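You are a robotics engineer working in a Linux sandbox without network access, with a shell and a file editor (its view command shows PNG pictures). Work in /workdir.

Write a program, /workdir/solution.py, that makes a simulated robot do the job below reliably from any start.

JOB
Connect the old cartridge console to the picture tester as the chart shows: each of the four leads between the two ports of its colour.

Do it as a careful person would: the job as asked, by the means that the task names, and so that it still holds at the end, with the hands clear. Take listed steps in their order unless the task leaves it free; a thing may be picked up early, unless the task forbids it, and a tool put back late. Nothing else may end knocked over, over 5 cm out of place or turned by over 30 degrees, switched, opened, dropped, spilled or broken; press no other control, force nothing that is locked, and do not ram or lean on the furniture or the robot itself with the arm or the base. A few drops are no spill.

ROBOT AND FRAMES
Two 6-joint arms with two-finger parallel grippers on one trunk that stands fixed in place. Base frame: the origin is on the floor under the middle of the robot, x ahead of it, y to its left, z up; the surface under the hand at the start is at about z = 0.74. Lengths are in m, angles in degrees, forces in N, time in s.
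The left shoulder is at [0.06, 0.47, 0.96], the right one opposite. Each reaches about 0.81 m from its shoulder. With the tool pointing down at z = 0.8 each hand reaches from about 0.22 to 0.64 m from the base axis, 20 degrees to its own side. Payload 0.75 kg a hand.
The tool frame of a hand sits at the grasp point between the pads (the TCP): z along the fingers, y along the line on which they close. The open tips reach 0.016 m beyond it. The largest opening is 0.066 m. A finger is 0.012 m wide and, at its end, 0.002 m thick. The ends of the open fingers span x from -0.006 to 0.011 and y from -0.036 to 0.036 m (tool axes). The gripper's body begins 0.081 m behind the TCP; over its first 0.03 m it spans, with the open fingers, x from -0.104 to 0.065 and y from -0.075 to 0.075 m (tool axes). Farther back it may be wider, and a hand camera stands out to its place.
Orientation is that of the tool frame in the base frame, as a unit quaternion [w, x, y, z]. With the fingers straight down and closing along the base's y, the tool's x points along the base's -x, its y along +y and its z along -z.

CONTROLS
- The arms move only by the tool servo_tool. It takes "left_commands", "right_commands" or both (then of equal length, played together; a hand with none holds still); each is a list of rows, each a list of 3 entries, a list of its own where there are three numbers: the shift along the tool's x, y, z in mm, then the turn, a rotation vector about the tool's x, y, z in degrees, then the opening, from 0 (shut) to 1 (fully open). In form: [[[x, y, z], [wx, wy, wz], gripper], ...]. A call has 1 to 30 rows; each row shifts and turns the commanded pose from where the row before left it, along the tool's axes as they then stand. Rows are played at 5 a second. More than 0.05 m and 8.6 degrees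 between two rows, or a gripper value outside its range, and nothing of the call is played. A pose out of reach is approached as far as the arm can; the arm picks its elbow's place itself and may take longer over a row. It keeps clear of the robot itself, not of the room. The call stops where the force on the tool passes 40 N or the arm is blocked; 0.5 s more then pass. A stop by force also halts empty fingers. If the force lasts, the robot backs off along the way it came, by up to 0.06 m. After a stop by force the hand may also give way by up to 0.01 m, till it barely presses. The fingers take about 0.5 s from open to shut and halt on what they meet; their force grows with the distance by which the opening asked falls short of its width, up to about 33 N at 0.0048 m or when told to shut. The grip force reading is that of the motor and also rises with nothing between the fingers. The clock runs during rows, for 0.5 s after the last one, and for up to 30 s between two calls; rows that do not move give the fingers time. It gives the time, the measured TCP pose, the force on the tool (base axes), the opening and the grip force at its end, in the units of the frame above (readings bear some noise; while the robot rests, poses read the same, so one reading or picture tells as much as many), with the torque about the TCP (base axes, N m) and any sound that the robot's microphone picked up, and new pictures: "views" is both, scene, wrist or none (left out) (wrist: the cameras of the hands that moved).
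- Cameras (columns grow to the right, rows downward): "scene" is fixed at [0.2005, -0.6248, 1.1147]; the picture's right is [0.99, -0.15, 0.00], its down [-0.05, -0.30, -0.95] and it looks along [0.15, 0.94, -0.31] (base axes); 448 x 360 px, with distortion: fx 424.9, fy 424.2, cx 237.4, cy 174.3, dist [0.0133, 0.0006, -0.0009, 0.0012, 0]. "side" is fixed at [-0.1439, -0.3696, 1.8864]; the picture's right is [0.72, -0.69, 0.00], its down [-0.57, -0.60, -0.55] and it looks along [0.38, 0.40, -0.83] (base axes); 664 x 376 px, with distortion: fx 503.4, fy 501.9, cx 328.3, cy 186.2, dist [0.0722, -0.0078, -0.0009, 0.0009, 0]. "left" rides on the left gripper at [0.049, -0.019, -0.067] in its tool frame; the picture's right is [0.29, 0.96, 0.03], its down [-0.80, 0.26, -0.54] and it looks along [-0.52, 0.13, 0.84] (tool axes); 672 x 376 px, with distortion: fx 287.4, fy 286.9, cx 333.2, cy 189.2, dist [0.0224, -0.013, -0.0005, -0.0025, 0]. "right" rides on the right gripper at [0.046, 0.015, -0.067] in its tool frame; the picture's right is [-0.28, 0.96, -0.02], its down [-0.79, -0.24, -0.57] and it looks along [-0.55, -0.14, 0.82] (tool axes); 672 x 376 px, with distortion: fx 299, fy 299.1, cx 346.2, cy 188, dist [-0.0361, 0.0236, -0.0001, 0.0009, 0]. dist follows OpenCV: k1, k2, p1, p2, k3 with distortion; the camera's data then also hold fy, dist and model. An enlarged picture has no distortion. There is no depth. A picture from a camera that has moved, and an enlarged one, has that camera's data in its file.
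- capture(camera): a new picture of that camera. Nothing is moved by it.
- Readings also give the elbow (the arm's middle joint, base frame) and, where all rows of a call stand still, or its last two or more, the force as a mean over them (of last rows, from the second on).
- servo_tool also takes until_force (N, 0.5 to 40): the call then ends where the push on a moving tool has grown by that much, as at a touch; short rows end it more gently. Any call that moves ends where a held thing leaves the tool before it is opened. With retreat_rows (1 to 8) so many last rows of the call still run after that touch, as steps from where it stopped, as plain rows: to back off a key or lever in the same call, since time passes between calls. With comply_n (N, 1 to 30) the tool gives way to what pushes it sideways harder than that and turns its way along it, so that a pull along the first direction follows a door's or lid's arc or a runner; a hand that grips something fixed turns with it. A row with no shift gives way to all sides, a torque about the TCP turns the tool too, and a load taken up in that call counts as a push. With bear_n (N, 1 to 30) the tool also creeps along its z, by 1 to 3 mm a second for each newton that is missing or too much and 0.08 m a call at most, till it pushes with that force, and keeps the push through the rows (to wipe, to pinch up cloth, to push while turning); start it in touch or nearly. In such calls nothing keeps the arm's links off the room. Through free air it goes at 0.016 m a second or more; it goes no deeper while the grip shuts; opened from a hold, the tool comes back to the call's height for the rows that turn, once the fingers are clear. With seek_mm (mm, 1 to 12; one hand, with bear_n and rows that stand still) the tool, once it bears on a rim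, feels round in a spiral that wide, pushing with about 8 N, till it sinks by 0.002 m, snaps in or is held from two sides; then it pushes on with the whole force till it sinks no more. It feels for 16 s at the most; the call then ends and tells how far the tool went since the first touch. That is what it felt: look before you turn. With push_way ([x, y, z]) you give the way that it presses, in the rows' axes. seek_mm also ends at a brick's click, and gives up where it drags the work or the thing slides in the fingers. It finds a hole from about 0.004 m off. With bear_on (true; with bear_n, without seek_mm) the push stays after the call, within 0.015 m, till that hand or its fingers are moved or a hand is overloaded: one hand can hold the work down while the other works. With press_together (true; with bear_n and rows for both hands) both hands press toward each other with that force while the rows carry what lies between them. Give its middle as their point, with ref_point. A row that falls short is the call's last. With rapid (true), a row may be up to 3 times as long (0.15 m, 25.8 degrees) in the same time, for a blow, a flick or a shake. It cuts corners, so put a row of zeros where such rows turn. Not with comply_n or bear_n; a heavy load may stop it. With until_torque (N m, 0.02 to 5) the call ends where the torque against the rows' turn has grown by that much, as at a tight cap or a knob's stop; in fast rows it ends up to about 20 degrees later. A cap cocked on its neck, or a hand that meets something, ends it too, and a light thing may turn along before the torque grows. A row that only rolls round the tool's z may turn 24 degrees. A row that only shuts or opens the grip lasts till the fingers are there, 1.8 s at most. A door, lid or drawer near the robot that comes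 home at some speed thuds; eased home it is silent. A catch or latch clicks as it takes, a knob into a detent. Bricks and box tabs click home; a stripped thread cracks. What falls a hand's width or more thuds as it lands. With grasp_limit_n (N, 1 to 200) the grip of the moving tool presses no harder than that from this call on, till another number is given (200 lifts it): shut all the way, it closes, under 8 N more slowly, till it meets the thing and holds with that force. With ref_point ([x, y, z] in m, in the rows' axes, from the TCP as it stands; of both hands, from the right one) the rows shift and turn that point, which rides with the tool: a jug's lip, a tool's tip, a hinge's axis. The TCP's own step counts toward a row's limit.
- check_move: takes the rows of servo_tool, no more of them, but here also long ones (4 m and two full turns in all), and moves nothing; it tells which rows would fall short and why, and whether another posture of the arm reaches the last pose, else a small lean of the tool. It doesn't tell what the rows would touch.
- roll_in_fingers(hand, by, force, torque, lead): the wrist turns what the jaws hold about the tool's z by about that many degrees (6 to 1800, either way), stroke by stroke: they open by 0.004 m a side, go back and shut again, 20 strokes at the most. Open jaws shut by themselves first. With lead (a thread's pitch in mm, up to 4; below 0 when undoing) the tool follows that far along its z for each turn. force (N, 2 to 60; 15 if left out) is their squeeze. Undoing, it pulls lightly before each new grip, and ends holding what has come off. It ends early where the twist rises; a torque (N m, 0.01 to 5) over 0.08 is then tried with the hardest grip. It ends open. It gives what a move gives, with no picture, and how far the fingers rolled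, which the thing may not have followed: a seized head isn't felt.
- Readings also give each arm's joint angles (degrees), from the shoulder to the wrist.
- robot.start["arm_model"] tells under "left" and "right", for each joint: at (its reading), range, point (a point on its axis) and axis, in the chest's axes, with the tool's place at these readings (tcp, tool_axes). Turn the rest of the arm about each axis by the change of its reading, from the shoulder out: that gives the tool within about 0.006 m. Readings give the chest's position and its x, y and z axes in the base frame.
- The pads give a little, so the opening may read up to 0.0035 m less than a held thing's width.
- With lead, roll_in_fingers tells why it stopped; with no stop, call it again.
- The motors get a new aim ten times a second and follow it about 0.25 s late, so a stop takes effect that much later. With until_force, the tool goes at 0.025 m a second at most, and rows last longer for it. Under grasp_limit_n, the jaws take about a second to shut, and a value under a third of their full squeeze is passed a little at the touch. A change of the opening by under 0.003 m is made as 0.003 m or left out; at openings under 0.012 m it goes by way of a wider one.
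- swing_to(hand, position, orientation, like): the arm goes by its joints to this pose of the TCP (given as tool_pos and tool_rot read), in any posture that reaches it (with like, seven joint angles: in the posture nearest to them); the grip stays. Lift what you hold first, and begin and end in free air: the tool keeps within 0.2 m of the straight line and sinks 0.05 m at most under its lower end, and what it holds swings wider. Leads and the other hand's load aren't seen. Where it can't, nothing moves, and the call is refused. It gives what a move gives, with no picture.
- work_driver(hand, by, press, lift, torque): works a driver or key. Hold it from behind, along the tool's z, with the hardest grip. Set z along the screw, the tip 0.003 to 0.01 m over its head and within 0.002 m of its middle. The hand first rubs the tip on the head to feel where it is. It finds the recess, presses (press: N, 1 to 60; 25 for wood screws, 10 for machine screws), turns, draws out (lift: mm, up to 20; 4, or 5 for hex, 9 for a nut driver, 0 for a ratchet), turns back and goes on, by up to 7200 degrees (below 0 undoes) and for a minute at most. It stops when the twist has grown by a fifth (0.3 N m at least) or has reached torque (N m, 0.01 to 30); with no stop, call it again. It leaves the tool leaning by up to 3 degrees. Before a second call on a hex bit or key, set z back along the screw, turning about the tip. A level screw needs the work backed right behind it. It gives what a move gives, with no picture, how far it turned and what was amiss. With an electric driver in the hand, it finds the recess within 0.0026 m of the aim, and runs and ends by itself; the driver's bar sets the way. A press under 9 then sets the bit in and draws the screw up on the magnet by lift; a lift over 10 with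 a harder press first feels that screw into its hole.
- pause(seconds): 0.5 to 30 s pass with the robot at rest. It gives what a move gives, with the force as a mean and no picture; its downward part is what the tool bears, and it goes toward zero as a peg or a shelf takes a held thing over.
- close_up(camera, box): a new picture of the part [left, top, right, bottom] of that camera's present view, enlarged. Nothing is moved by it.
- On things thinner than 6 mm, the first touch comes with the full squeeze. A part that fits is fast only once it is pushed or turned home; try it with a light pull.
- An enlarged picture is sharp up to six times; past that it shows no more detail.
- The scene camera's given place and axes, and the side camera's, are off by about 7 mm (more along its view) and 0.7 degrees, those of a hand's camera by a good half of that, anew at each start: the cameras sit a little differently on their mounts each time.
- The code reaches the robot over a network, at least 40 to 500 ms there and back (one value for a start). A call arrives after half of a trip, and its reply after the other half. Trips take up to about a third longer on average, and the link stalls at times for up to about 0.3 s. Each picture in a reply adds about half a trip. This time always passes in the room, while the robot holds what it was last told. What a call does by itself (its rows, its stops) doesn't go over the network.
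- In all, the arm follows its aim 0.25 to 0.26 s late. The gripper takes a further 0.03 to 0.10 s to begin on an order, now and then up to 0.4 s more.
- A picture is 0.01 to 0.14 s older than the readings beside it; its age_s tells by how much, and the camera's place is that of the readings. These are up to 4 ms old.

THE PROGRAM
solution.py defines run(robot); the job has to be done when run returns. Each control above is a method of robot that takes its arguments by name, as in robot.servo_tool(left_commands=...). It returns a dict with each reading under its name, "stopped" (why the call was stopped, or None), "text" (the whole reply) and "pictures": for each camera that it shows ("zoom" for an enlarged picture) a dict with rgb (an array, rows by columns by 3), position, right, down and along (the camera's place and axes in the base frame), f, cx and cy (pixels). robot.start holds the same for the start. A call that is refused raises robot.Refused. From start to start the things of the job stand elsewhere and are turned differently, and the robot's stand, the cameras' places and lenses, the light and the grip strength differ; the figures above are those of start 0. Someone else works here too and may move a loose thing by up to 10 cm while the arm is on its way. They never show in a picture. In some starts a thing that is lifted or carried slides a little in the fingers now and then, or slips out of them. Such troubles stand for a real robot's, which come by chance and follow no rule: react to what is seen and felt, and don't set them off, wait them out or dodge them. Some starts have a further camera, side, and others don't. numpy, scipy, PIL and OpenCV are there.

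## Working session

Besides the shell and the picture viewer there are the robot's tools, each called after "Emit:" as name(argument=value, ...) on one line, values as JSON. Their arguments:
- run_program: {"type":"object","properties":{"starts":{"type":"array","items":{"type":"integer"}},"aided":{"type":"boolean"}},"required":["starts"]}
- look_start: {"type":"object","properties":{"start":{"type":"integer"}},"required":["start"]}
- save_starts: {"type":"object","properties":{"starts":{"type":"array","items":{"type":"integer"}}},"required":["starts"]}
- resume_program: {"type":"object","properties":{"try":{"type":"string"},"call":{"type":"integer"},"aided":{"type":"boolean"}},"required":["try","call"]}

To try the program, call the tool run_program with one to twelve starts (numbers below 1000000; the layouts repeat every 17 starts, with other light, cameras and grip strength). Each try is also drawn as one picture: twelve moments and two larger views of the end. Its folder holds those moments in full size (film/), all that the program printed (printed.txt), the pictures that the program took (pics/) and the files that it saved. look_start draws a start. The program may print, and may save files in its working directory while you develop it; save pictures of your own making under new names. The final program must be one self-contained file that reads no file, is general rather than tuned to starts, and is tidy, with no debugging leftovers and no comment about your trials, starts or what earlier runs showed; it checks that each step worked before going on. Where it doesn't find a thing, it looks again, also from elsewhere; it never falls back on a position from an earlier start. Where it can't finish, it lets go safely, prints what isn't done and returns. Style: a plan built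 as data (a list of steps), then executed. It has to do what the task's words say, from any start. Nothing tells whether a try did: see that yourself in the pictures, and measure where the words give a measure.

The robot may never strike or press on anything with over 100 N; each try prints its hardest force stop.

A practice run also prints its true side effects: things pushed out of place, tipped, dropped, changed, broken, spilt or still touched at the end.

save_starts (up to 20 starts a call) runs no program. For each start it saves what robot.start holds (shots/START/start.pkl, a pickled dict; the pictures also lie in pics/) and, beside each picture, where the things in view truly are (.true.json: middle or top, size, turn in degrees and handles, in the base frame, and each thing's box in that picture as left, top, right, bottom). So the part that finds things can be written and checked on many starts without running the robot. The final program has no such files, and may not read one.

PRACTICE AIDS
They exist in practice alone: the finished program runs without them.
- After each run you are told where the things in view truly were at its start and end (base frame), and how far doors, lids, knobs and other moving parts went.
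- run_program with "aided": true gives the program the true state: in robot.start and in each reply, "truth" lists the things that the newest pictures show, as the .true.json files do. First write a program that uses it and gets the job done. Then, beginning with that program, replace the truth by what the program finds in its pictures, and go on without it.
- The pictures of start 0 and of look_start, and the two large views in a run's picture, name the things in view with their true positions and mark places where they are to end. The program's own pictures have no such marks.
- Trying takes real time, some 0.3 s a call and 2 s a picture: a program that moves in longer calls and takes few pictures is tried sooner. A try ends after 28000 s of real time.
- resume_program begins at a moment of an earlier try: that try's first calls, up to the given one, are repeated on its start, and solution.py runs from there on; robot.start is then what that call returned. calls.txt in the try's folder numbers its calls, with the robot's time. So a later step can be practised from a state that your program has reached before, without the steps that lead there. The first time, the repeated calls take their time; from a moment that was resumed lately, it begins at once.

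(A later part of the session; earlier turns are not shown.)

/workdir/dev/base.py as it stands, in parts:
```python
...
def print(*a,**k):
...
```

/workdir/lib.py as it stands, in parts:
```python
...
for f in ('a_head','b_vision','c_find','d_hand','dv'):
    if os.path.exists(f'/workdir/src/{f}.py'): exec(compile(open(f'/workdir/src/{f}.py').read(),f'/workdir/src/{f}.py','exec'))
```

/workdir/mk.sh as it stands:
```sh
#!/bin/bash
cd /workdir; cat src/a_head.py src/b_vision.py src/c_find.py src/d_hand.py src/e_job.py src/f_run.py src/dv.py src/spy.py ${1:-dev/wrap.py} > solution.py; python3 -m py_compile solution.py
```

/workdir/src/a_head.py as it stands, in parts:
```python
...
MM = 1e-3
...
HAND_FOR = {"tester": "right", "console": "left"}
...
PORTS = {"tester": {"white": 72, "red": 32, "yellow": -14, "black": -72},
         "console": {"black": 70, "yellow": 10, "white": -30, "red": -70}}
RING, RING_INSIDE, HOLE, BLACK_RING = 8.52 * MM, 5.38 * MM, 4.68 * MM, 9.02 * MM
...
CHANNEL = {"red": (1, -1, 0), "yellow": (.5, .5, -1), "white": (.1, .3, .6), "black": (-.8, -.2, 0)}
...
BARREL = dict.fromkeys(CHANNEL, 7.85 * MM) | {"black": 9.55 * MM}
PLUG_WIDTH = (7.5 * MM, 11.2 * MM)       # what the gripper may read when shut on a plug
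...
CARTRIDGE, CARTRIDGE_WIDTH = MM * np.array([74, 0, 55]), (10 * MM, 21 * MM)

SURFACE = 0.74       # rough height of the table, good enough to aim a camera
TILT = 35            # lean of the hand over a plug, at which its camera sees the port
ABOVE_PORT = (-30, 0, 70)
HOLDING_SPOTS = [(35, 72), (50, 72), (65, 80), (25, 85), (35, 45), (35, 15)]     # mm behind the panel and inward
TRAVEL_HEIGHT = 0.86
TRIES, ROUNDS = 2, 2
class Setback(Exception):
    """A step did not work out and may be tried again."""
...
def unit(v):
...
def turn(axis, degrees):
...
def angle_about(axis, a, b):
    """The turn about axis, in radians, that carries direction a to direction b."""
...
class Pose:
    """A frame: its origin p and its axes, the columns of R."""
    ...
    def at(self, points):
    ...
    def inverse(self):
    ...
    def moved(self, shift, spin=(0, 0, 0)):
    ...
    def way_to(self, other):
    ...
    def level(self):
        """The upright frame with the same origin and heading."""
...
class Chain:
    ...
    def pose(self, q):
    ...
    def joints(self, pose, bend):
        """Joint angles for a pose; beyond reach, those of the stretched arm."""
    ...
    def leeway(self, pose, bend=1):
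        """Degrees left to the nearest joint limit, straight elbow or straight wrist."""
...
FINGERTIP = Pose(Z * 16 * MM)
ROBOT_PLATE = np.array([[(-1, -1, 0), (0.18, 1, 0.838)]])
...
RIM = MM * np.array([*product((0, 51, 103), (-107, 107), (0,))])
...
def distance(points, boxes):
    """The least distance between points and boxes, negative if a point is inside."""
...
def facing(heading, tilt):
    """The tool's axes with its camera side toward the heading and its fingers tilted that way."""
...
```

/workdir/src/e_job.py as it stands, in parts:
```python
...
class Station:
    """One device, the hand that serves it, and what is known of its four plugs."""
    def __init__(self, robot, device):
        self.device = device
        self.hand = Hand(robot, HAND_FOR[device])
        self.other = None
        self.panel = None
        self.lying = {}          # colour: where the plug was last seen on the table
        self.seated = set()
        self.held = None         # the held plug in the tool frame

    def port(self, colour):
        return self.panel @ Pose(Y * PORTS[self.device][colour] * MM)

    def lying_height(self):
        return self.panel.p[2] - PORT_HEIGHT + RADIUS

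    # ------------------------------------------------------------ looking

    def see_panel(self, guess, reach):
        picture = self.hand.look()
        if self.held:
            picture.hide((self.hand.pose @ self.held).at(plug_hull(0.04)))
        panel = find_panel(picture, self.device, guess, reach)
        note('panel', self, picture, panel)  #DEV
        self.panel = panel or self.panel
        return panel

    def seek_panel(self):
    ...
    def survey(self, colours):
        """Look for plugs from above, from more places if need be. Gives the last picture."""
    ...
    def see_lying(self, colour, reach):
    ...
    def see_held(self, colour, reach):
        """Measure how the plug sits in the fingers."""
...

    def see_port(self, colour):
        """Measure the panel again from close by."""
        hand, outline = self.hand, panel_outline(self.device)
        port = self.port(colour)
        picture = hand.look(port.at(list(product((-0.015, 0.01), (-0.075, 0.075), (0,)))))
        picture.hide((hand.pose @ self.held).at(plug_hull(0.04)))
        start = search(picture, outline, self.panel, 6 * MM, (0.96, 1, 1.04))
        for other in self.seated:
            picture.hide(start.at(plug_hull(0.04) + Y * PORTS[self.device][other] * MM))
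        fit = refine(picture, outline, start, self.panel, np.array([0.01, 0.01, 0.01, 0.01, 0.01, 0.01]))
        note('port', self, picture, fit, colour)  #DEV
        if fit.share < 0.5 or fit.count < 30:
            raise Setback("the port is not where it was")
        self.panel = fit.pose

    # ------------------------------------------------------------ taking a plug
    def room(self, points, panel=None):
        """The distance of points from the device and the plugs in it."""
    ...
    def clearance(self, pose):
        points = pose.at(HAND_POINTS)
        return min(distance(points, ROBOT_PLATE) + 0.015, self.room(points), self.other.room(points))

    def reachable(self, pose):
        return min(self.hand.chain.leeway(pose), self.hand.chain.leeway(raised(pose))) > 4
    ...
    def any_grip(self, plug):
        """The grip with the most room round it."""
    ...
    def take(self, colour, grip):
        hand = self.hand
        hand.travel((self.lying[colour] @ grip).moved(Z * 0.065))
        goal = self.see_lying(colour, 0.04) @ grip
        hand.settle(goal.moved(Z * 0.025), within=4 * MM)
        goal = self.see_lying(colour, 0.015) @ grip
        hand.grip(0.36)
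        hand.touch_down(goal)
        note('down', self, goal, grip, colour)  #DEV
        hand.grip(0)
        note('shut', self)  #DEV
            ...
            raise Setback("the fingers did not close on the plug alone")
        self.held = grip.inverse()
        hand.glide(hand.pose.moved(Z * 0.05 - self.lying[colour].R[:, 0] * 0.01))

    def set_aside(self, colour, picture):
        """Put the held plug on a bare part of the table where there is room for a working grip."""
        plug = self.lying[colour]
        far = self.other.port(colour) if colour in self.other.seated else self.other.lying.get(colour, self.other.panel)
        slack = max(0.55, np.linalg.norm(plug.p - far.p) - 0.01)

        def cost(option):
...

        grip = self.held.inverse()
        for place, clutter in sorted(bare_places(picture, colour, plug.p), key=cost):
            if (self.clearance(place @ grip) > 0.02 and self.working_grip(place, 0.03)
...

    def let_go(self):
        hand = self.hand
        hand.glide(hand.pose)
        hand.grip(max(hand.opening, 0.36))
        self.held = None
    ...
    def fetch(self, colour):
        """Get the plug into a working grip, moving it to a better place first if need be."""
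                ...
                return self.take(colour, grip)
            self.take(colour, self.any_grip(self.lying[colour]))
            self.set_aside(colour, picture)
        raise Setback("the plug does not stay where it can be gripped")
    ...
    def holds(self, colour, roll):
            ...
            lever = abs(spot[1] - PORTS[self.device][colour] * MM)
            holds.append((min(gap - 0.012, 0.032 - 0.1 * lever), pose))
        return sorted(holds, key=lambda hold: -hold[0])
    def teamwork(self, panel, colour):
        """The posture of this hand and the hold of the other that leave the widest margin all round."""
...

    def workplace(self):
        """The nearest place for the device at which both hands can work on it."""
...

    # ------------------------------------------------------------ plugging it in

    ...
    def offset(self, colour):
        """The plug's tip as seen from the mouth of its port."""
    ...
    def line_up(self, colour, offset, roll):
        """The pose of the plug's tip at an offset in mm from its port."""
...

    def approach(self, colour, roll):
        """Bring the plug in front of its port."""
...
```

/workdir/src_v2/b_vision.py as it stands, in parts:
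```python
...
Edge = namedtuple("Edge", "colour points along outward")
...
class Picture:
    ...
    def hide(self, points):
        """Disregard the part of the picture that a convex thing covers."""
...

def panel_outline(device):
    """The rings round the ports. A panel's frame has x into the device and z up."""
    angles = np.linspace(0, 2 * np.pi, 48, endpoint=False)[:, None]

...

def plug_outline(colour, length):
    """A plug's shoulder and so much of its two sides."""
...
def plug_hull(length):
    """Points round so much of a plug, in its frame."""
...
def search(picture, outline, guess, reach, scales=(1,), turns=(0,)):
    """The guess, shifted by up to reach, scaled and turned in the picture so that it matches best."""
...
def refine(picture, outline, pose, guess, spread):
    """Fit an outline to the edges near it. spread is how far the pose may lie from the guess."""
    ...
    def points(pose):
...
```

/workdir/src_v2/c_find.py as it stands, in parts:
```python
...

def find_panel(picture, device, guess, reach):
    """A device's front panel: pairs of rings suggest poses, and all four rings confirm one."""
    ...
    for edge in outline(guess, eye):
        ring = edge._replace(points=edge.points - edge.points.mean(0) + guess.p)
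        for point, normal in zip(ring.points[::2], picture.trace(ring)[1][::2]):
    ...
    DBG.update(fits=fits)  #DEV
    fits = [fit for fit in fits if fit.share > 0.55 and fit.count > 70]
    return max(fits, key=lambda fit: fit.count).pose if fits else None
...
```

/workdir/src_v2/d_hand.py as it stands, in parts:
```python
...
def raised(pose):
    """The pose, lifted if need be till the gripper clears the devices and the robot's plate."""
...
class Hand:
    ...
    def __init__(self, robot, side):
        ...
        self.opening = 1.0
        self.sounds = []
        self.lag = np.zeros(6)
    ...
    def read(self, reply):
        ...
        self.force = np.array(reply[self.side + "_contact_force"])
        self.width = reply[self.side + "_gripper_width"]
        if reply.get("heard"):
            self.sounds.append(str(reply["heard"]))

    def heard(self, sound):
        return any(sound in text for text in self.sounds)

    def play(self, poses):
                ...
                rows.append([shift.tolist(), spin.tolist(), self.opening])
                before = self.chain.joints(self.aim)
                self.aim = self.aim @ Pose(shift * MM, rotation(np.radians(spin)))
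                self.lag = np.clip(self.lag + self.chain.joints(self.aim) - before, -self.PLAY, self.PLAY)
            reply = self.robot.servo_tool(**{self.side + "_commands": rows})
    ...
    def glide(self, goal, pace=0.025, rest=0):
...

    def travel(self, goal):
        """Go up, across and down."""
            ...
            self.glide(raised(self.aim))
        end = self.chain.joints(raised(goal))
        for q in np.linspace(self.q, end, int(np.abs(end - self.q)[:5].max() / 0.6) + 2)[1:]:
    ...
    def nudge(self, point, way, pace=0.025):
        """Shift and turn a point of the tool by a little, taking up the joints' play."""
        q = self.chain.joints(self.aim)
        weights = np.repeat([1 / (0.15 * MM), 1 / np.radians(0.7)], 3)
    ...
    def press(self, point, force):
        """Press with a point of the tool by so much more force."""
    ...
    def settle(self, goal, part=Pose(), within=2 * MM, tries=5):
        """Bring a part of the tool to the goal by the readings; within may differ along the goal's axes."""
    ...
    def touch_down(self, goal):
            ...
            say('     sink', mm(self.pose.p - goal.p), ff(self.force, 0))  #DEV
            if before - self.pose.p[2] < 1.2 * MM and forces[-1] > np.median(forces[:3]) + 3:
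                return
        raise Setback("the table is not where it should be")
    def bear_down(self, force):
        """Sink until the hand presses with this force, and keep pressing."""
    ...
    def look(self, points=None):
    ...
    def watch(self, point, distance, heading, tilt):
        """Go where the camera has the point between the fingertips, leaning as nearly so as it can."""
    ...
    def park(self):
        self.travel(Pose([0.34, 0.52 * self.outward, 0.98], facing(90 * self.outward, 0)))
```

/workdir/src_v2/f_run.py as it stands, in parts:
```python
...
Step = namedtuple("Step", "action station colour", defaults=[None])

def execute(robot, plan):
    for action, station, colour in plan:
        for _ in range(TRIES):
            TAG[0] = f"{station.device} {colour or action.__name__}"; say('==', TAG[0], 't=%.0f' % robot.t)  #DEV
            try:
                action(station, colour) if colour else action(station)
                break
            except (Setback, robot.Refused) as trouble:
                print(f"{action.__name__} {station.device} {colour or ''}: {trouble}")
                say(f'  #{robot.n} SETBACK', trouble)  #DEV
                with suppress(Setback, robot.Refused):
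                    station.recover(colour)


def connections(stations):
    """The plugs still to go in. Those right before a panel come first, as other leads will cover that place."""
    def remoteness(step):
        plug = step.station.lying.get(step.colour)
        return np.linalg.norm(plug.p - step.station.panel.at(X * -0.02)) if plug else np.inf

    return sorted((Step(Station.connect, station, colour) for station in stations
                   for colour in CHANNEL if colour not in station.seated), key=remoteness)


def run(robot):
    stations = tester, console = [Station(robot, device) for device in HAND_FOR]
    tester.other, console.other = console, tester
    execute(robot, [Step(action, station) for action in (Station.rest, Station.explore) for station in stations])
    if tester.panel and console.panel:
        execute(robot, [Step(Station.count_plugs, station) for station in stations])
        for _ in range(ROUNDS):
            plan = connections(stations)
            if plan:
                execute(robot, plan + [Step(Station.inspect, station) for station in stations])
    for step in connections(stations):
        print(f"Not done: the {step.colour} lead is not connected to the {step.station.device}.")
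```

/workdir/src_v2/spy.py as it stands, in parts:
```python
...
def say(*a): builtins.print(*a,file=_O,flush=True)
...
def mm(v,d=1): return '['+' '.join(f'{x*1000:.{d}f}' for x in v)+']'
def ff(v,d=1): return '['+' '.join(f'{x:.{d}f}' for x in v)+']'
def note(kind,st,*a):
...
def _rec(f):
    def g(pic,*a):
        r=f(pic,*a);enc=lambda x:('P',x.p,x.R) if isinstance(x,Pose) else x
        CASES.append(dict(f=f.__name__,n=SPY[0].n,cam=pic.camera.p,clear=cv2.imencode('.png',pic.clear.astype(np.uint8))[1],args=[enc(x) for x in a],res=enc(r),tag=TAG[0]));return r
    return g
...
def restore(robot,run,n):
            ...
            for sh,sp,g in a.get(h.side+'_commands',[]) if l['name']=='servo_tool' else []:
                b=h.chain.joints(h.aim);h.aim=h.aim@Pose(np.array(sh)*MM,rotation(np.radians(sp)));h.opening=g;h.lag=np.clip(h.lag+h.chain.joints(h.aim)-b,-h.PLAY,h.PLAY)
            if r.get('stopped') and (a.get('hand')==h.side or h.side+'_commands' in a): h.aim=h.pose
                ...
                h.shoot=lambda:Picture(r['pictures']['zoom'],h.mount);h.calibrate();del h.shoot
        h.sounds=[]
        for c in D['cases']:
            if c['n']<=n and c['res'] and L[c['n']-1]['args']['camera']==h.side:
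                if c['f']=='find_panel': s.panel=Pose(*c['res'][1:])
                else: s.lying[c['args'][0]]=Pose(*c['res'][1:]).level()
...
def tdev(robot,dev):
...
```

```bash
cd /workdir && cat > ed.py <<'E'
def sub(f,a,b):
    f='/workdir/src/'+f+'.py';s=open(f).read();assert s.count(a)==1,(f,s.count(a),a);open(f,'w').write(s.replace(a,b))
def cut(f,a,b,new):
    f='/workdir/src/'+f+'.py';s=open(f).read();i=s.index(a);j=s.index(b,i+1) if b else len(s);open(f,'w').write(s[:i]+new+s[j:])
E
python3 - <<'E'
from ed import *
# ---- vision
cut('b_vision','\n\ndef panel_outline','def plug_outline','''
def panel_outline(device, plugged):
    """The rings round the ports, less what the plugs in them hide. A panel's frame has x into the device and z up."""
    angles = np.linspace(0, 2 * np.pi, 48, endpoint=False)[:, None]

    def edges(pose, eye):
        for colour, place in PORTS[device].items():
            middle = pose.at(Y * place * MM)
            side = unit(np.cross(pose.R[:, 0], eye - middle))
            outward = np.cos(angles) * side + np.sin(angles) * np.cross(side, pose.R[:, 0])
            along = np.roll(outward, 12, 0)
            part = slice(25 if colour in plugged else 48)
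            radius = BLACK_RING if colour == "black" else RING
            yield Edge(colour, middle + outward[part] * radius, along[part], outward[part])
            if colour != "black" and colour not in plugged:
                radius = HOLE if colour == "white" else RING_INSIDE
                yield Edge(colour, middle + outward[::2] * radius, along[::2], -outward[::2])
    return edges


''')
sub('c_find','def find_panel(picture, device, guess, reach):','def find_panel(picture, device, plugged, guess, reach):')
sub('c_find','panel_outline(device)','panel_outline(device, plugged)')
sub('c_find','edge.points - edge.points.mean(0) + guess.p','edge.points - guess.R[:, 1] * PORTS[device][edge.colour] * MM')
sub('c_find','fit.share > 0.55 and fit.count > 70','fit.share > 0.68 and fit.count > 60')
# ---- hand
sub('d_hand','''        self.width = reply[self.side + "_gripper_width"]
        if reply.get("heard"):
            self.sounds.append(str(reply["heard"]))

    def heard(self, sound):
        return any(sound in text for text in self.sounds)
''','''        self.width = reply[self.side + "_gripper_width"]
        self.sounds += str(reply.get("heard") or "")

    def aimed_joints(self):
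        return self.chain.joints(self.aim, np.copysign(1, self.q[4]))
''')
sub('d_hand','self.sounds = []','self.sounds = ""')
sub('d_hand','before = self.chain.joints(self.aim)','before = self.aimed_joints()')
sub('d_hand','self.lag + self.chain.joints(self.aim)','self.lag + self.aimed_joints()')
sub('d_hand','''play."""
        q = self.chain.joints(self.aim)''','''play."""
        q = self.aimed_joints()''')
sub('d_hand','q = self.chain.joints(self.aim)','q = self.aimed_joints()')
sub('d_hand','def travel(self, goal):','def travel(self, goal, bend=1):')
sub('d_hand','self.chain.joints(raised(goal))','self.chain.joints(raised(goal), bend)')
sub('d_hand','''forces[-1] > np.median(forces[:3]) + 3:
                return''','''forces[-1] > min(forces) + 7:
                return self.press(np.zeros(3), Z * (forces[-1] - min(forces) - 1))''')
sub('d_hand','''        self.travel(Pose([0.34, 0.52 * self.outward, 0.98], facing(90 * self.outward, 0)))''','''        place = Pose([0.34, 0.52 * self.outward, 0.98], facing(90 * self.outward, 0))
        if np.linalg.norm(self.aim.way_to(place)) > 0.01:
            self.travel(place)''')
# ---- job
sub('e_job','''        self.held = None         # the held plug in the tool frame
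''','''        self.held = None         # the held plug in the tool frame
        self.disparity = np.zeros(3)     # how far from self.panel the other hand sees the panel
        self.bound_for = None    # where the panel is about to be slid
        self.home = Pose()       # where the panel stood before it was slid, in its own frame
''')
sub('e_job','find_panel(picture, self.device, guess, reach)','find_panel(picture, self.device, self.seated, guess, reach)')
cut('e_job','    def see_port','    # -----','''    def see_port(self, colour):
        """Measure the panel again from close by."""
        hand, outline = self.hand, panel_outline(self.device, self.seated)
        picture = hand.look(self.port(colour).at(list(product((-0.015, 0.01), (-0.075, 0.075), (0,)))))
        picture.hide((hand.pose @ self.held).at(plug_hull(0.04)))
        for reach, scales in ((6 * MM, (0.96, 1, 1.04)), (15 * MM, np.arange(0.88, 1.13, 0.04))):
            start = search(picture, outline, self.panel, reach, scales)
            fit = refine(picture, outline, start, self.panel, np.full(6, 0.01))
            note('port', self, picture, fit, colour)  #DEV
            if fit.share > 0.5 and fit.count > 30:
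                self.panel = fit.pose
                return
        raise Setback("the port is not where it was")

''')
sub('e_job','''        return min(distance(points, ROBOT_PLATE) + 0.015, self.room(points), self.other.room(points))''','''        return min(distance(points, ROBOT_PLATE) + 0.015,
                   *(station.room(points, panel) for station in (self, self.other)
                     for panel in (station.panel, station.bound_for) if panel))''')
sub('e_job','''        hand.travel((self.lying[colour] @ grip).moved(Z * 0.065))
        goal = self.see_lying(colour, 0.04) @ grip
        hand.settle(goal.moved(Z * 0.025), within=4 * MM)''','''        hand.travel((self.lying[colour] @ grip @ Pose(Z * -0.04)).moved(Z * 0.03))
        goal = self.see_lying(colour, 0.04) @ grip
        hand.settle((goal @ Pose(Z * -0.02)).moved(Z * 0.008), within=4 * MM)''')
sub('e_job','''        self.held = None
        hand.glide(raised(hand.pose))
        hand.grip(1.0)
''','''        self.held = None
        hand.glide(hand.pose @ Pose(Z * -0.02))
        hand.glide(raised(hand.aim))
        hand.grip(1.0)

    def withdraw(self):
        if self.hand.opening < 1:
            self.let_go()
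        self.hand.park()
''')
sub('e_job','''    def set_aside(self, colour, picture):
        """Put the held plug on a bare part of the table where there is room for a working grip."""
        plug = self.lying[colour]
''','''    def set_aside(self, colour, picture):
        """Move a plug to a bare part of the table where there is room for a working grip."""
        grip = self.any_grip(self.lying[colour])
        self.take(colour, grip)
        plug = self.lying[colour]
''')
sub('e_job','''        grip = self.held.inverse()
        for place''','''        for place''')
sub('e_job','''            self.take(colour, self.any_grip(self.lying[colour]))
''','')
sub('e_job','gap - 0.012','gap - 0.009')
cut('e_job','    def workplace','    # ------------------------------------------------------------ plugging','''    def compare_views(self):
        """Have the other hand look at the panel too, as its readings err differently."""
        helper, heading = self.other.hand, np.degrees(angle_about(Z, X, self.panel.R[:, 0]))
        self.hand.park()
        helper.watch(self.panel.at(Y * 0.03 * helper.outward), 0.21, heading - 35 * helper.outward, 70)
        picture = helper.look()
        panel = find_panel(picture, self.device, self.seated, self.panel, 0.04)
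        note('panel', self, picture, panel)  #DEV
        if panel:
            self.disparity = panel.p - self.panel.p
        helper.park()

    def steady(self, hold):
        """Have the other hand press on the device."""
        helper = self.other.hand
        goal = (self.panel.level() @ hold).moved(self.disparity)
        helper.grip(0)
        helper.travel(goal.moved(Z * 0.04))
        helper.settle(goal.moved(Z * 0.02), within=4 * MM, tries=3)
        note('hover', self, mm(helper.pose.p - goal.p), ff(helper.force), ff(np.degrees(helper.q), 0))  #DEV
        helper.bear_down(HOLDING_FORCE)
        note('bear', self, mm(helper.pose.p - goal.p), ff(helper.force), ff(np.degrees(helper.q), 0))  #DEV

    # ------------------------------------------------------------ sliding the console

    def workplace(self):
        """The nearest place for the device at which both hands can work on it, or None if it may stay."""
        panel, other, inward = self.panel.level(), self.other.panel.level(), -self.hand.outward
        innermost, *_, outermost = sorted(CHANNEL, key=lambda colour: -PORTS[self.device][colour] * inward)

        def margin(place):
            first = self.teamwork(place, innermost).margin
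            return first and min(first, self.teamwork(place, outermost).margin)

        middle = Pose(RIM.mean(0))
        places = [(panel @ middle).moved(MM * np.array([-nearer, aside * inward, 0]),
                                         Z * nearer * MM * hitch / SWIVEL * inward) @ middle.inverse()
                  for nearer, aside, hitch in product(range(15, 76, 15), range(-30, 91, 15), (0, HITCH / 2, HITCH))]
        best, widest = None, margin(panel) + 0.005
        for place in sorted(places, key=lambda place: np.linalg.norm(place.at(RIM) - panel.at(RIM))):
            if widest > 0.0155:
                break
            if (min(self.other.room(place.at(RIM)), self.room(other.at(RIM), place)) > 0.02
                    and (wider := margin(place)) > widest):
                best, widest = place, wider
        return best

    def slide(self, place):
        """Take the console by its cartridge, off its middle if it is to turn, and slide it to a place."""
        hand, panel, middle = self.hand, self.panel.level(), Pose(RIM.mean(0))
        home, place = panel @ self.home, place.moved(Z * (panel.p[2] - place.p[2]))
        ahead, *_, angle = (panel @ middle).way_to(place @ middle)
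        hitch = np.clip(-SWIVEL * angle * ahead / (ahead ** 2 + 0.005 ** 2), -HITCH, HITCH)
        grip = max((Pose(CARTRIDGE + Y * hitch, facing(heading, 0)) for heading in (90, -90)),
                   key=lambda grip: min(hand.chain.leeway(panel @ grip), hand.chain.leeway(place @ grip)))
        self.other.hand.park()
        hand.travel((panel @ grip).moved(Z * 0.04))
        hand.settle((panel @ grip).moved(Z * 0.03), within=4 * MM)
        hand.settle(panel @ grip, within=3 * MM)
        hand.grip(0)
        note('shut', self)  #DEV
        if not CARTRIDGE_WIDTH[0] < hand.width < CARTRIDGE_WIDTH[1]:
            raise Setback("the fingers did not close on the cartridge")
        motion = place @ panel.inverse()
        goal = motion @ hand.pose
        try:
            hand.glide(motion @ hand.aim, 6 * MM)
            self.panel = place
            hand.settle(goal, within=4 * MM, tries=3)
            note('slid', self, mm(hand.pose.way_to(goal)), ff(hand.force), hand.width)  #DEV
        finally:
            self.let_go(1.0)
            self.seek_panel()
            self.home = self.panel.level().inverse() @ home
        note('slid', self, mm(self.panel.way_to(place)), tdev(SPY[0], self.device))  #DEV

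    def draw_near(self):
        """Slide the console to where both hands reach it, after taking plugs out of its way."""
        place = self.bound_for = self.workplace()
        note('workplace', self, place and [mm(self.panel.level().way_to(place))])  #DEV
        if place:
            for colour, plug in list(self.lying.items()):
                if colour not in self.seated and self.room(plug.at(plug_hull(0.04)), place) < 0.025:
                    self.set_aside(colour, self.survey([colour]))
            self.bound_for = None
            self.slide(place)

    def put_back(self):
        if np.linalg.norm(self.home.at(RIM) - RIM, axis=1).mean() > 0.025:
            self.slide(self.panel.level() @ self.home)

''')
sub('e_job','def let_go(self):','def let_go(self, opening=PLUG_OPENING):')
sub('e_job','max(hand.opening, 0.36)','max(hand.opening, opening)')
cut('e_job','    def approach',None,'''    def present(self, colour, roll, bend):
        """Bring the plug above its port, and see that both are as expected."""
        self.hand.travel(self.line_up(colour, turn(X, roll) @ ABOVE_PORT, roll) @ self.tip(colour).inverse(), bend)
        if not self.see_panel(self.panel, 0.03):
            raise Setback("the port is not to be seen")
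        if not self.see_held(colour, 9 * MM):
            raise Setback("the plug does not sit right in the fingers")
        note('roll', self, roll)  #DEV

    def steer(self, colour, spot, roll):
        """Move the tip forward till it presses lightly, and over the panel toward a spot, in mm from the port."""
        hand, tip = self.hand, self.tip(colour)
        for _ in range(8):
            depth, *across = self.offset(colour) / MM
            push, near = -hand.force @ self.panel.R[:, 0], np.linalg.norm(across - spot) < 0.8
            if depth > 2.5 or near and push > 6 and depth > -1.5:
                break
            ahead = max(np.clip(((8 if near else 4) - push) / 3, -1, 1.5), -1.5 - depth)
            hand.nudge(tip.p, (hand.pose @ tip).way_to(self.line_up(colour, (depth + ahead, *spot), roll)))
            note('steer', self, colour)  #DEV

    def enter(self, colour, spot, roll):
        """Get the tip into the port, or onto the spot where its mouth is taken to be."""
        self.hand.settle(self.line_up(colour, (-4, *spot), roll), self.tip(colour), MM * np.array([3, 1.2, 1.2]))
        self.see_port(colour)
        for _ in range(4):
            self.steer(colour, spot, roll)
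            self.see_held(colour, 3 * MM)
            self.see_port(colour)
            depth, *across = self.offset(colour) / MM
            if depth > 0.9 or depth > -0.3 and np.linalg.norm(across - spot) < 1:
                return True
        return False

    def push_home(self, colour):
        """Push harder and harder, yielding sideways, till the plug snaps in. Tells whether it did."""
        hand, tip, axis = self.hand, self.tip(colour), self.panel.R[:, 0]
        for force in np.arange(9, 34, 1.5):
            depth = self.offset(colour)[0]
            if "snap" in hand.sounds or depth > BARREL[colour] + 5 * MM or force > 22 and depth < 1.8 * MM:
                break
            hand.press(tip.p, 0.7 * (axis * force + hand.force))
            note('push %.0f' % force, self, colour)  #DEV
        return "snap" in hand.sounds

    def back_out(self, colour):
        if np.linalg.norm(self.offset(colour)) < 0.02:
            self.hand.glide(self.hand.pose.moved(self.panel.R[:, 0] * (-0.016 - self.offset(colour)[0])), 4 * MM)

    def plug_in(self, colour, roll):
        self.hand.sounds = ""
        for spot in np.array(MOUTH_SPOTS):
            self.hand.settle(self.line_up(colour, (-12, 0, 3), roll), self.tip(colour), 3 * MM)
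            self.see_held(colour, 3 * MM)
            self.see_port(colour)
            if self.enter(colour, spot, roll) and self.push_home(colour):
                return
            self.back_out(colour)
        raise Setback("the plug does not snap in")

    def connect(self, colour):
        if colour not in self.seated:
            self.other.hand.park()
            self.fetch(colour)
            margin, roll, bend, hold = self.teamwork(self.panel.level(), colour)
            note('hold', self, round(margin * 1000), roll, bend, hold and [mm(hold.at(FINGERTIP.p), 0), ff(hold.R[:, 2], 2), ff(hold.R[:, 0], 2)])  #DEV
            self.present(colour, roll, bend)
            if hold:
                self.steady(hold)
            self.plug_in(colour, roll)
            note('seated', self, colour, tdev(SPY[0], self.device))  #DEV
            self.seated.add(colour)
            self.let_go()
        self.other.withdraw()

    # ------------------------------------------------------------ the other steps of the plan

    def explore(self):
        self.other.hand.park()
        self.seek_panel()

    def count_plugs(self):
        self.other.hand.park()
        self.survey(set(CHANNEL) - self.seated)

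    def inspect(self):
        """Look at the panel, and count as seated only the plugs that are seen in their ports."""
        self.explore()
        picture = self.hand.look(self.panel.at(list(product((-0.05, 0.01), (-0.09, 0.09), (0,)))))
        for colour in sorted(self.seated):
            port, outline = self.port(colour), plug_outline(colour, 40 * MM)
            fit = refine(picture, outline, search(picture, outline, port, 4 * MM), port, np.repeat([0.003, 0.02], 3))
            note('inspect', self, picture, fit, colour)  #DEV
            if fit.count < 15:
                self.seated.remove(colour)

    def recover(self):
        """Put a held plug back where it lay, get both hands clear and see where the device is."""
        steps = [(self.other.withdraw,), (self.withdraw,)]
        if self.held and self.hand.width > PLUG_WIDTH[0]:
            steps[:1] = [(self.back_out, self.carried), *steps[:1], (self.put_down, self.lying[self.carried])]
        if self.panel:
            steps.append((self.seek_panel,))
        for action, *arguments in steps:
            with suppress(Setback, self.hand.robot.Refused):
                action(*arguments)

''')
sub('e_job','        self.held = grip.inverse()\n','        self.carried, self.held = colour, grip.inverse()\n')
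sub('e_job','''        self.held = None         # the''','''        self.carried = None      # the colour of the plug last taken
        self.held = None         # the''')
s=open('src/e_job.py').read().replace('hand.grip(0.36)','hand.grip(PLUG_OPENING)');open('src/e_job.py','w').write(s)
sub('a_head','''
SURFACE =''','''HITCH = 36 * MM          # how far off its middle the cartridge may be gripped
SWIVEL = 0.007           # pulled by d at a hitch h, the console turns by about d * h / SWIVEL radians

SURFACE =''')
sub('a_head','TRAVEL_HEIGHT =','''HOLDING_FORCE = 25
MOUTH_SPOTS = [(0, -0.5), (0, -0.5), (0, -2), (0, 1)]      # where to try for a port's mouth, in mm from where it is seen
PLUG_OPENING = 0.36
TRAVEL_HEIGHT =''')
cut('f_run','def execute',None,'''def execute(robot, plan):
    for action, station, colour in plan:
        for _ in range(TRIES):
            TAG[0] = f"{station.device} {colour or action.__name__}"; say('==', TAG[0], 't=%.0f' % robot.t)  #DEV
            try:
                action(station, colour) if colour else action(station)
                break
            except (Setback, robot.Refused) as trouble:
                print(f"{action.__name__} {station.device} {colour or ''}: {trouble}")
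                say(f'  #{robot.n} SETBACK', trouble)  #DEV
                station.recover()


def connections(station):
    """The plugs still to go in. Those right before the panel come first, as other leads will cover that place."""
    def remoteness(colour):
        plug = station.lying.get(colour)
        return np.linalg.norm(plug.p - station.panel.at(X * -0.02)) if plug else np.inf

    return [Step(Station.connect, station, colour) for colour in sorted(CHANNEL, key=remoteness)
            if colour not in station.seated]


def wiring_plan(tester, console):
    plan = connections(console)
    if plan:
        plan = [Step(Station.draw_near, console), Step(Station.compare_views, console), *plan,
                Step(Station.put_back, console)]
    if connections(tester):
        plan += [Step(Station.compare_views, tester), *connections(tester)]
    return plan and plan + [Step(Station.inspect, tester), Step(Station.inspect, console)]


def run(robot):
    stations = tester, console = [Station(robot, device) for device in HAND_FOR]
    tester.other, console.other = console, tester
    execute(robot, [Step(Station.explore, station) for station in stations])
    if tester.panel and console.panel:
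        execute(robot, [Step(Station.count_plugs, station) for station in stations])
        for _ in range(ROUNDS):
            execute(robot, wiring_plan(tester, console))
    execute(robot, [Step(Station.withdraw, station) for station in stations])
    for step in connections(tester) + connections(console):
        print(f"Not done: the {step.colour} lead is not connected to the {step.station.device}.")
''')
sub('spy','b=h.chain.joints(h.aim);','b=h.aimed_joints();')
sub('spy','h.lag+h.chain.joints(h.aim)','h.lag+h.aimed_joints()')
sub('spy','h.sounds=[]','h.sounds=""')
sub('spy',"if isinstance(x,Pose) else x\n","if isinstance(x,Pose) else set(x) if isinstance(x,set) else x\n")
E
python3 - <<'E'
import pickle
for s in range(17):
    d=pickle.load(open(f'/workdir/shots/{s}/start.pkl','rb'));print(s,[[round(v,2) for v in d[h+'_tool_pos']] for h in('left','right')],end=' ')
E
./mk.sh
```

```text
0 [[0.36, 0.35, 1.05], [0.35, -0.02, 0.98]] 1 [[0.33, 0.26, 1.09], [0.34, -0.08, 1.01]] 2 [[0.35, 0.02, 0.98], [0.35, -0.29, 1.06]] 3 [[0.35, 0.04, 1.02], [0.3, -0.19, 1.09]] 4 [[0.27, 0.1, 1.06], [0.38, -0.18, 0.98]] 5 [[0.35, 0.06, 1.01], [0.29, -0.2, 1.1]] 6 [[0.33, 0.25, 1.11], [0.28, -0.08, 1.06]] 7 [[0.28, 0.09, 1.07], [0.32, -0.14, 1.0]] 8 [[0.35, 0.22, 1.04], [0.35, -0.07, 1.03]] 9 [[0.34, 0.1, 1.04], [0.36, -0.21, 1.02]] 10 [[0.31, 0.16, 1.04], [0.35, -0.05, 0.98]] 11 [[0.35, 0.23, 1.08], [0.34, -0.1, 0.98]] 12 [[0.32, 0.15, 1.04], [0.28, -0.08, 1.07]] 13 [[0.33, 0.12, 0.99], [0.31, -0.16, 1.05]] 14 [[0.31, 0.16, 1.1], [0.33, -0.13, 1.04]] 15 [[0.27, 0.11, 1.08], [0.34, -0.09, 1.03]] 16 [[0.34, 0.09, 0.98], [0.31, -0.16, 1.09]] 
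```

```bash
cd /workdir && python3 - <<'E'
from ed import *
sub('spy',"if c['f']=='find_panel': s.panel=Pose(*c['res'][1:])","if c['f']=='find_panel': s.panel=Pose(*c['res'][1:]) if c['args'][0]==s.device else s.panel")
E
cat > rep.py <<'E'
import sys,glob,re
for g in sys.argv[1:]:
  for d in sorted(glob.glob(f'/workdir/runs/{g}*'),key=lambda d:int(d.split('start')[1])):
    print('#####',d.split('/')[-1]);txt=open(d+'/out.txt').read()
    for b in txt.split('== ')[1:]:
        L=b.split('\n');o=[]
        for i,l in enumerate(L):
            if ' lay ' in l: o.append('aside')
            if ' workplace [' in l: o.append('slide'+re.sub(r'\.\d| -?0\.0|[\[\]\']','',l.split('workplace')[1]))
            if ' shut ' in l and not 0.0088<float(l.split()[-1])<0.0106: o.append('w'+l.split()[-1])
            if ' roll ' in l:
                t=float(re.search(r'tilt (\S+)',L[i-1]).group(1))
                if abs(t-36)>4: o.append('T%.0f'%t)
            if ' hold ' in l and l.endswith('None'): o.append('nohold')
            if ' panel None' in l: o.append('nopanel')
            if 'SETBACK' in l or 'CRASH' in l: o.append(l.strip()[:110].replace('SETBACK','!!'))
            if 'EVENT' in l and 'snap None' not in l: o.append(l.strip()[:90].replace('EVENT ','').replace('servo_tool ',''))
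        n=b.count(' steer ')
        if n>10: o.append('st%d'%n)
        p=[l for l in L if ' push ' in l];k=b.count(' push 9 ')
        if p: m=re.search(r'push (\S+) tip\[(\S+).*F\[(\S+)',p[-1]);o.append('p%s/%s'%m.group(3,2)+('x%d'%k if k>1 else ''))
        if 'inspect' in L[0]: o+=[''.join(re.search(r'inspect (\w)\w+ \[.*\] (\d+)',l).groups()) for l in L[1:] if ' inspect ' in l]
        if o: print('',L[0][0]+L[0].split()[1][:3],*o,end=' |')
    print(' snaps',txt.count(' seated '),re.findall(r't=\d+',txt)[-1],txt[txt.rfind('END'):].strip(),txt[txt.find('CRASH'):][:900] if 'CRASH' in txt else '')
E
./mk.sh
```

```text
(no output)
```

Emit:
run_program(starts=[0,3,4,10], aided=true)

```text
start 0: the program ran to its end; ended at 2755 s after 2333 calls; force stops 5, the hardest at 78 N; side effects: none; picture: runs/030_start0/film.png
truly, at the start (base frame, m): red lead middle [0.257, 0.157, 0.742]; red plug middle [0.259, 0.441, 0.745], turned 0.0 degrees; red plug middle [0.255, -0.126, 0.745], turned 0.0 degrees; black lead middle [0.322, 0.216, 0.742]; black plug middle [0.345, 0.488, 0.745], turned 18.0 degrees; black plug middle [0.297, -0.063, 0.745], turned -6.0 degrees; yellow lead middle [0.331, 0.152, 0.743]; yellow plug middle [0.328, 0.435, 0.745], turned 0.0 degrees; yellow plug middle [0.334, -0.131, 0.745], turned 1.0 degrees; white lead middle [0.381, 0.189, 0.742]; white plug middle [0.391, 0.472, 0.745], turned -2.0 degrees; white plug middle [0.371, -0.095, 0.745], turned -2.0 degrees; picture tester middle [0.465, -0.009, 0.782], turned -83.0 degrees; old cartridge console middle [0.465, 0.316, 0.786], turned -82.0 degrees; wiring chart middle [0.663, 0.103, 0.881], turned -91.0 degrees
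truly, at the end (base frame, m): red lead middle [0.372, 0.053, 0.758]; red plug middle [0.434, 0.237, 0.774], turned -93.0 degrees; red plug middle [0.402, -0.073, 0.775], turned 117.0 degrees; black lead middle [0.346, 0.073, 0.746]; black plug middle [0.4, 0.313, 0.75], turned -173.0 degrees; black plug middle [0.268, -0.01, 0.746], turned -163.0 degrees; yellow lead middle [0.387, 0.1, 0.76]; yellow plug middle [0.44, 0.314, 0.775], turned 89.0 degrees; yellow plug middle [0.421, -0.113, 0.775], turned 115.0 degrees; white lead middle [0.388, 0.227, 0.748]; white plug middle [0.436, 0.35, 0.745], turned 114.0 degrees; white plug middle [0.384, -0.027, 0.745], turned 6.0 degrees; old cartridge console middle [0.506, 0.299, 0.786], turned -94.0 degrees
truly, parts that move: light switch rocker turns from -7 (shut) to 7 (open) degrees: 7 at the start, 7 to 7 on the way, 7 at the end
e is now the measured one
put_back console : the left arm stopped: stopped in row 3 (left hand): the arm was blocked; the commanded pose is now the measured one
put_back console : the left arm stopped: stopped in row 3 (left hand): the arm was blocked; the commanded pose is now the measured one
connect tester white: the fingers did not close on the plug alone
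connect tester white: the right arm stopped: stopped in row 1 (right hand): the force on the tool passed its limit at 40 N (the readings are from after the stop); the commanded pose is now the measured one
connect tester black: the plug is not where it was
connect tester black: the plug is not where it was
connect tester yellow: the left arm stopped: out of reach
connect tester yellow: the left arm stopped: out of reach
connect tester red: the right arm stopped: out of reach
connect tester red: the right arm stopped: out of reach
draw_near console : the left arm stopped: stopped in row 3 (left hand): the arm was blocked; the commanded pose is now the measured one
draw_near console : the left arm stopped: stopped in row 2 (left hand): the arm was blocked; the commanded pose is now the measured one
connect console yellow: the right arm stopped: out of reach
connect console yellow: the right arm stopped: out of reach
connect console white: the plug does not sit right in the fingers
connect console white: the fingers did not close on the plug alone
connect console black: the plug is not where it was
connect console black: the plug is not where it was
put_back console : the left arm stopped: stopped in row 3 (left hand): the arm was blocked (hand on something outside); the commanded pose is now the measured one
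connect tester white: the right arm stopped: stopped in row 2 (right hand): the force on the tool passed its limit at 48 N (the readings are from after the stop); the commanded pose is now the measured one
connect tester white: the right arm stopped: stopped in row 2 (right hand): the force on the tool passed its limit at 46 N (the readings are from after the stop); the commanded pose is now the measured one
connect tester yellow: the plug does not sit right in the fingers
connect tester black: the plug is not where it was
connect tester black: the port is not where it was
Not done: the white lead is not connected to the tester.
Not done: the black lead is not connected to the tester.
Not done: the white lead is not connected to the console.
Not done: the black lead is not connected to the console.

start 3: the program ran to its end; ended at 2169 s after 1715 calls; force stops 4, the hardest at 57 N; side effects: none; picture: runs/030_start3/film.png
truly, at the start (base frame, m): red lead middle [0.238, -0.036, 0.745]; red plug middle [0.256, 0.247, 0.748], turned -4.0 degrees; red plug middle [0.221, -0.318, 0.748], turned -4.0 degrees; black lead middle [0.288, -0.028, 0.745]; black plug middle [0.299, 0.255, 0.748], turned -2.0 degrees; black plug middle [0.278, -0.312, 0.748], turned -2.0 degrees; yellow lead middle [0.333, -0.107, 0.745]; yellow plug middle [0.312, 0.175, 0.748], turned 5.0 degrees; yellow plug middle [0.358, -0.389, 0.748], turned 4.0 degrees; white lead middle [0.371, -0.007, 0.745]; white plug middle [0.387, 0.272, 0.748], turned -6.0 degrees; white plug middle [0.33, -0.28, 0.748], turned -25.0 degrees; old cartridge console middle [0.458, 0.051, 0.787], turned -92.0 degrees; picture tester middle [0.445, -0.195, 0.783], turned -83.0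 degrees; wiring chart middle [0.642, -0.02, 0.884], turned -93.0 degrees
truly, at the end (base frame, m): red lead middle [0.291, -0.074, 0.756]; red plug middle [0.381, 0.035, 0.778], turned -99.0 degrees; red plug middle [0.37, -0.166, 0.749], turned -104.0 degrees; black lead middle [0.339, -0.04, 0.754]; black plug middle [0.437, 0.162, 0.774], turned 14.0 degrees; black plug middle [0.389, -0.271, 0.776], turned 97.0 degrees; yellow lead middle [0.341, -0.107, 0.75]; yellow plug middle [0.417, 0.109, 0.775], turned -111.0 degrees; yellow plug middle [0.335, -0.374, 0.751], turned -123.0 degrees; white lead middle [0.344, 0.005, 0.754]; white plug middle [0.403, 0.075, 0.777], turned -116.0 degrees; white plug middle [0.355, -0.227, 0.748], turned 1.0 degrees; picture tester middle [0.447, -0.197, 0.783], turned -85.0 degrees; light switch rocker middle [0.722, -0.496, 1.195], turned to 7.0 degrees (shut -7.0, open 7.0)
truly, parts that move: light switch rocker turns from -7 (shut) to 7 (open) degrees: 7 at the start, 7 to 7 on the way, 7 at the end
ug does not snap in
connect console white: the plug does not sit right in the fingers
connect console red: the left arm stopped: stopped in row 19 (left hand): the held thing left the tool; the commanded pose is now the measured one
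connect console red: the table is not where it should be
connect tester white: the right arm stopped: stopped in row 1 (right hand): the force on the tool passed its limit at 46 N (the readings are from after the stop); the commanded pose is now the measured one
connect tester white: the right arm stopped: stopped in row 1 (right hand): the force on the tool passed its limit at 57 N (the readings are from after the stop); the commanded pose is now the measured one
connect tester yellow: it found no way there; nothing moved
connect tester yellow: it found no way there; nothing moved
connect tester red: the right arm stopped: stopped in row 8 (right hand): the held thing left the tool; the commanded pose is now the measured one
connect tester red: the fingers did not close on the plug alone
connect console yellow: the fingers did not close on the plug alone
connect console yellow: the fingers did not close on the plug alone
connect console red: the fingers did not close on the plug alone
connect console red: the fingers did not close on the plug alone
connect console black: no black plug is to be seen
connect console black: no black plug is to be seen
connect tester red: the fingers did not close on the plug alone
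connect tester red: the fingers did not close on the plug alone
connect tester white: the right arm stopped: stopped in row 1 (right hand): the force on the tool passed its limit at 48 N (the readings are from after the stop); the commanded pose is now the measured one
connect tester white: the right arm stopped: stopped in row 2 (right hand): the force on the tool passed its limit at 43 N (the readings are from after the stop); the commanded pose is now the measured one
connect tester yellow: it found no way there; nothing moved
connect tester yellow: it found no way there; nothing moved
inspect console : the console is not to be seen
inspect console : the console is not to be seen
Not done: the red lead is not connected to the tester.
Not done: the white lead is not connected to the tester.
Not done: the yellow lead is not connected to the tester.
Not done: the yellow lead is not connected to the console.
Not done: the red lead is not connected to the console.
Not done: the black lead is not connected to the console.

start 4: the program ran to its end; ended at 1706 s after 1447 calls; force stops 1, the hardest at 64 N; side effects: none; picture: runs/030_start4/film.png
truly, at the start (base frame, m): red lead middle [0.297, 0.018, 0.739]; red plug middle [0.279, 0.301, 0.743], turned 3.0 degrees; red plug middle [0.313, -0.266, 0.743], turned 3.0 degrees; black lead middle [0.357, 0.082, 0.741]; black plug middle [0.349, 0.361, 0.743], turned 1.0 degrees; black plug middle [0.351, -0.195, 0.743], turned -1.0 degrees; yellow lead middle [0.352, -0.044, 0.74]; yellow plug middle [0.358, 0.237, 0.743], turned 2.0 degrees; yellow plug middle [0.339, -0.325, 0.743], turned 0.0 degrees; white lead middle [0.444, -0.012, 0.739]; white plug middle [0.411, 0.27, 0.743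], turned 7.0 degrees; white plug middle [0.476, -0.294, 0.743], turned 7.0 degrees; picture tester middle [0.523, -0.087, 0.779], turned -77.0 degrees; old cartridge console middle [0.523, 0.175, 0.784], turned -89.0 degrees; wiring chart middle [0.711, 0.049, 0.88], turned -86.0 degrees
truly, at the end (base frame, m): red lead middle [0.395, 0.081, 0.761]; red plug middle [0.407, 0.147, 0.773], turned -107.0 degrees; red plug middle [0.438, -0.11, 0.776], turned 126.0 degrees; black lead middle [0.418, 0.04, 0.75]; black plug middle [0.44, 0.28, 0.771], turned -85.0 degrees; black plug middle [0.48, -0.198, 0.774], turned 124.0 degrees; yellow lead middle [0.386, 0.007, 0.755]; yellow plug middle [0.428, 0.222, 0.773], turned 73.0 degrees; yellow plug middle [0.459, -0.148, 0.775], turned 115.0 degrees; white lead middle [0.42, 0.013, 0.743]; white plug middle [0.402, 0.266, 0.743], turned 3.0 degrees; white plug middle [0.418, -0.073, 0.776], turned 118.0 degrees; old cartridge console middle [0.493, 0.194, 0.784], turned -105.0 degrees
truly, parts that move: light switch rocker turns from -7 (shut) to 7 (open) degrees: 7 at the start, 7 to 7 on the way, 7 at the end
draw_near console : the left arm stopped: out of reach
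draw_near console : the left arm stopped: out of reach
connect console white: the left arm stopped: out of reach
connect console white: the left arm stopped: out of reach
connect console yellow: the left arm stopped: stopped in row 2 (left hand): the held thing left the tool; the commanded pose is now the measured one
connect console yellow: the fingers did not close on the plug alone
connect console black: the left arm stopped: stopped in row 4 (left hand): the held thing left the tool; the commanded pose is now the measured one
connect console black: there is no room to grip the plug
connect tester black: the plug does not snap in
connect tester black: no black plug is to be seen
connect tester white: the right arm stopped: stopped in row 1 (right hand): the held thing left the tool; the commanded pose is now the measured one
connect tester white: no white plug is to be seen
draw_near console : no black plug is to be seen
draw_near console : no black plug is to be seen
connect console black: no black plug is to be seen
connect console black: no black plug is to be seen
connect console yellow: the right arm stopped: stopped (right hand): the arm was blocked (hand on something outside); the commanded pose is now the measured one
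connect console white: the left arm stopped: out of reach
connect console white: the plug is not where it was
connect tester black: no black plug is to be seen
connect tester black: the right arm stopped: stopped in row 2 (right hand): the force on the tool passed its limit at 64 N (the readings are from after the stop); the commanded pose is now the measured one
connect tester white: the plug is not where it was
connect tester white: the plug is not where it was
inspect tester : the tester is not to be seen
inspect tester : the tester is not to be seen
Not done: the white lead is not connected to the tester.
Not done: the black lead is not connected to the tester.
Not done: the black lead is not connected to the console.
Not done: the white lead is not connected to the console.

start 10: the program ran to its end; ended at 2073 s after 1867 calls; force stops 1, the hardest at 40 N; side effects: none; picture: runs/030_start10/film.png
truly, at the start (base frame, m): red lead middle [0.34, 0.16, 0.736]; red plug middle [0.399, 0.436, 0.739], turned -14.0 degrees; red plug middle [0.28, -0.115, 0.739], turned -6.0 degrees; black lead middle [0.339, 0.089, 0.739]; black plug middle [0.344, 0.37, 0.739], turned -4.0 degrees; black plug middle [0.297, -0.187, 0.739], turned 166.0 degrees; yellow lead middle [0.364, 0.086, 0.736]; yellow plug middle [0.393, 0.368, 0.739], turned -7.0 degrees; yellow plug middle [0.337, -0.197, 0.739], turned -5.0 degrees; white lead middle [0.401, 0.065, 0.736]; white plug middle [0.428, 0.348, 0.739], turned -5.0 degrees; white plug middle [0.374, -0.217, 0.739], turned -5.0 degrees; picture tester middle [0.485, -0.048, 0.776], turned -97.0 degrees; old cartridge console middle [0.519, 0.241, 0.78], turned -89.0 degrees; wiring chart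 middle [0.694, 0.074, 0.861], turned -92.0 degrees
truly, at the end (base frame, m): red lead middle [0.334, 0.154, 0.748]; red plug middle [0.365, 0.39, 0.743], turned 178.0 degrees; red plug middle [0.403, -0.044, 0.742], turned -85.0 degrees; black lead middle [0.347, 0.084, 0.744]; black plug middle [0.35, 0.353, 0.739], turned -40.0 degrees; black plug middle [0.422, -0.138, 0.769], turned -85.0 degrees; yellow lead middle [0.391, 0.127, 0.744]; yellow plug middle [0.428, 0.27, 0.769], turned -95.0 degrees; yellow plug middle [0.415, -0.082, 0.769], turned 97.0 degrees; white lead middle [0.353, 0.076, 0.744]; white plug middle [0.423, 0.231, 0.768], turned -95.0 degrees; white plug middle [0.393, -0.073, 0.74], turned 26.0 degrees; old cartridge console middle [0.494, 0.25, 0.78], turned -97.0 degrees
draw_near console : the left arm stopped: out of reach
draw_near console : the left arm stopped: stopped in row 1 (left hand): the force on the tool passed its limit at 40 N (the readings are from after the stop); the commanded pose is now the measured one
connect console yellow: the port is not where it was
connect console black: the right arm stopped: out of reach
connect console black: the right arm stopped: out of reach
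connect console red: the port is not to be seen
connect console red: the port is not to be seen
connect tester red: the plug does not stay where it can be gripped
connect tester red: the plug does not stay where it can be gripped
connect tester white: the fingers did not close on the plug alone
connect tester white: no white plug is to be seen
connect console black: the right arm stopped: out of reach
connect console black: the right arm stopped: out of reach
connect console red: the port is not to be seen
connect console red: the port is not to be seen
connect tester white: no white plug is to be seen
connect tester white: no white plug is to be seen
connect tester red: the right arm stopped: stopped in row 1 (right hand): the arm was blocked; the commanded pose is now the measured one
connect tester red: the fingers did not close on the plug alone
Not done: the red lead is not connected to the tester.
Not done: the white lead is not connected to the tester.
Not done: the black lead is not connected to the console.
Not done: the red lead is not connected to the console.
```

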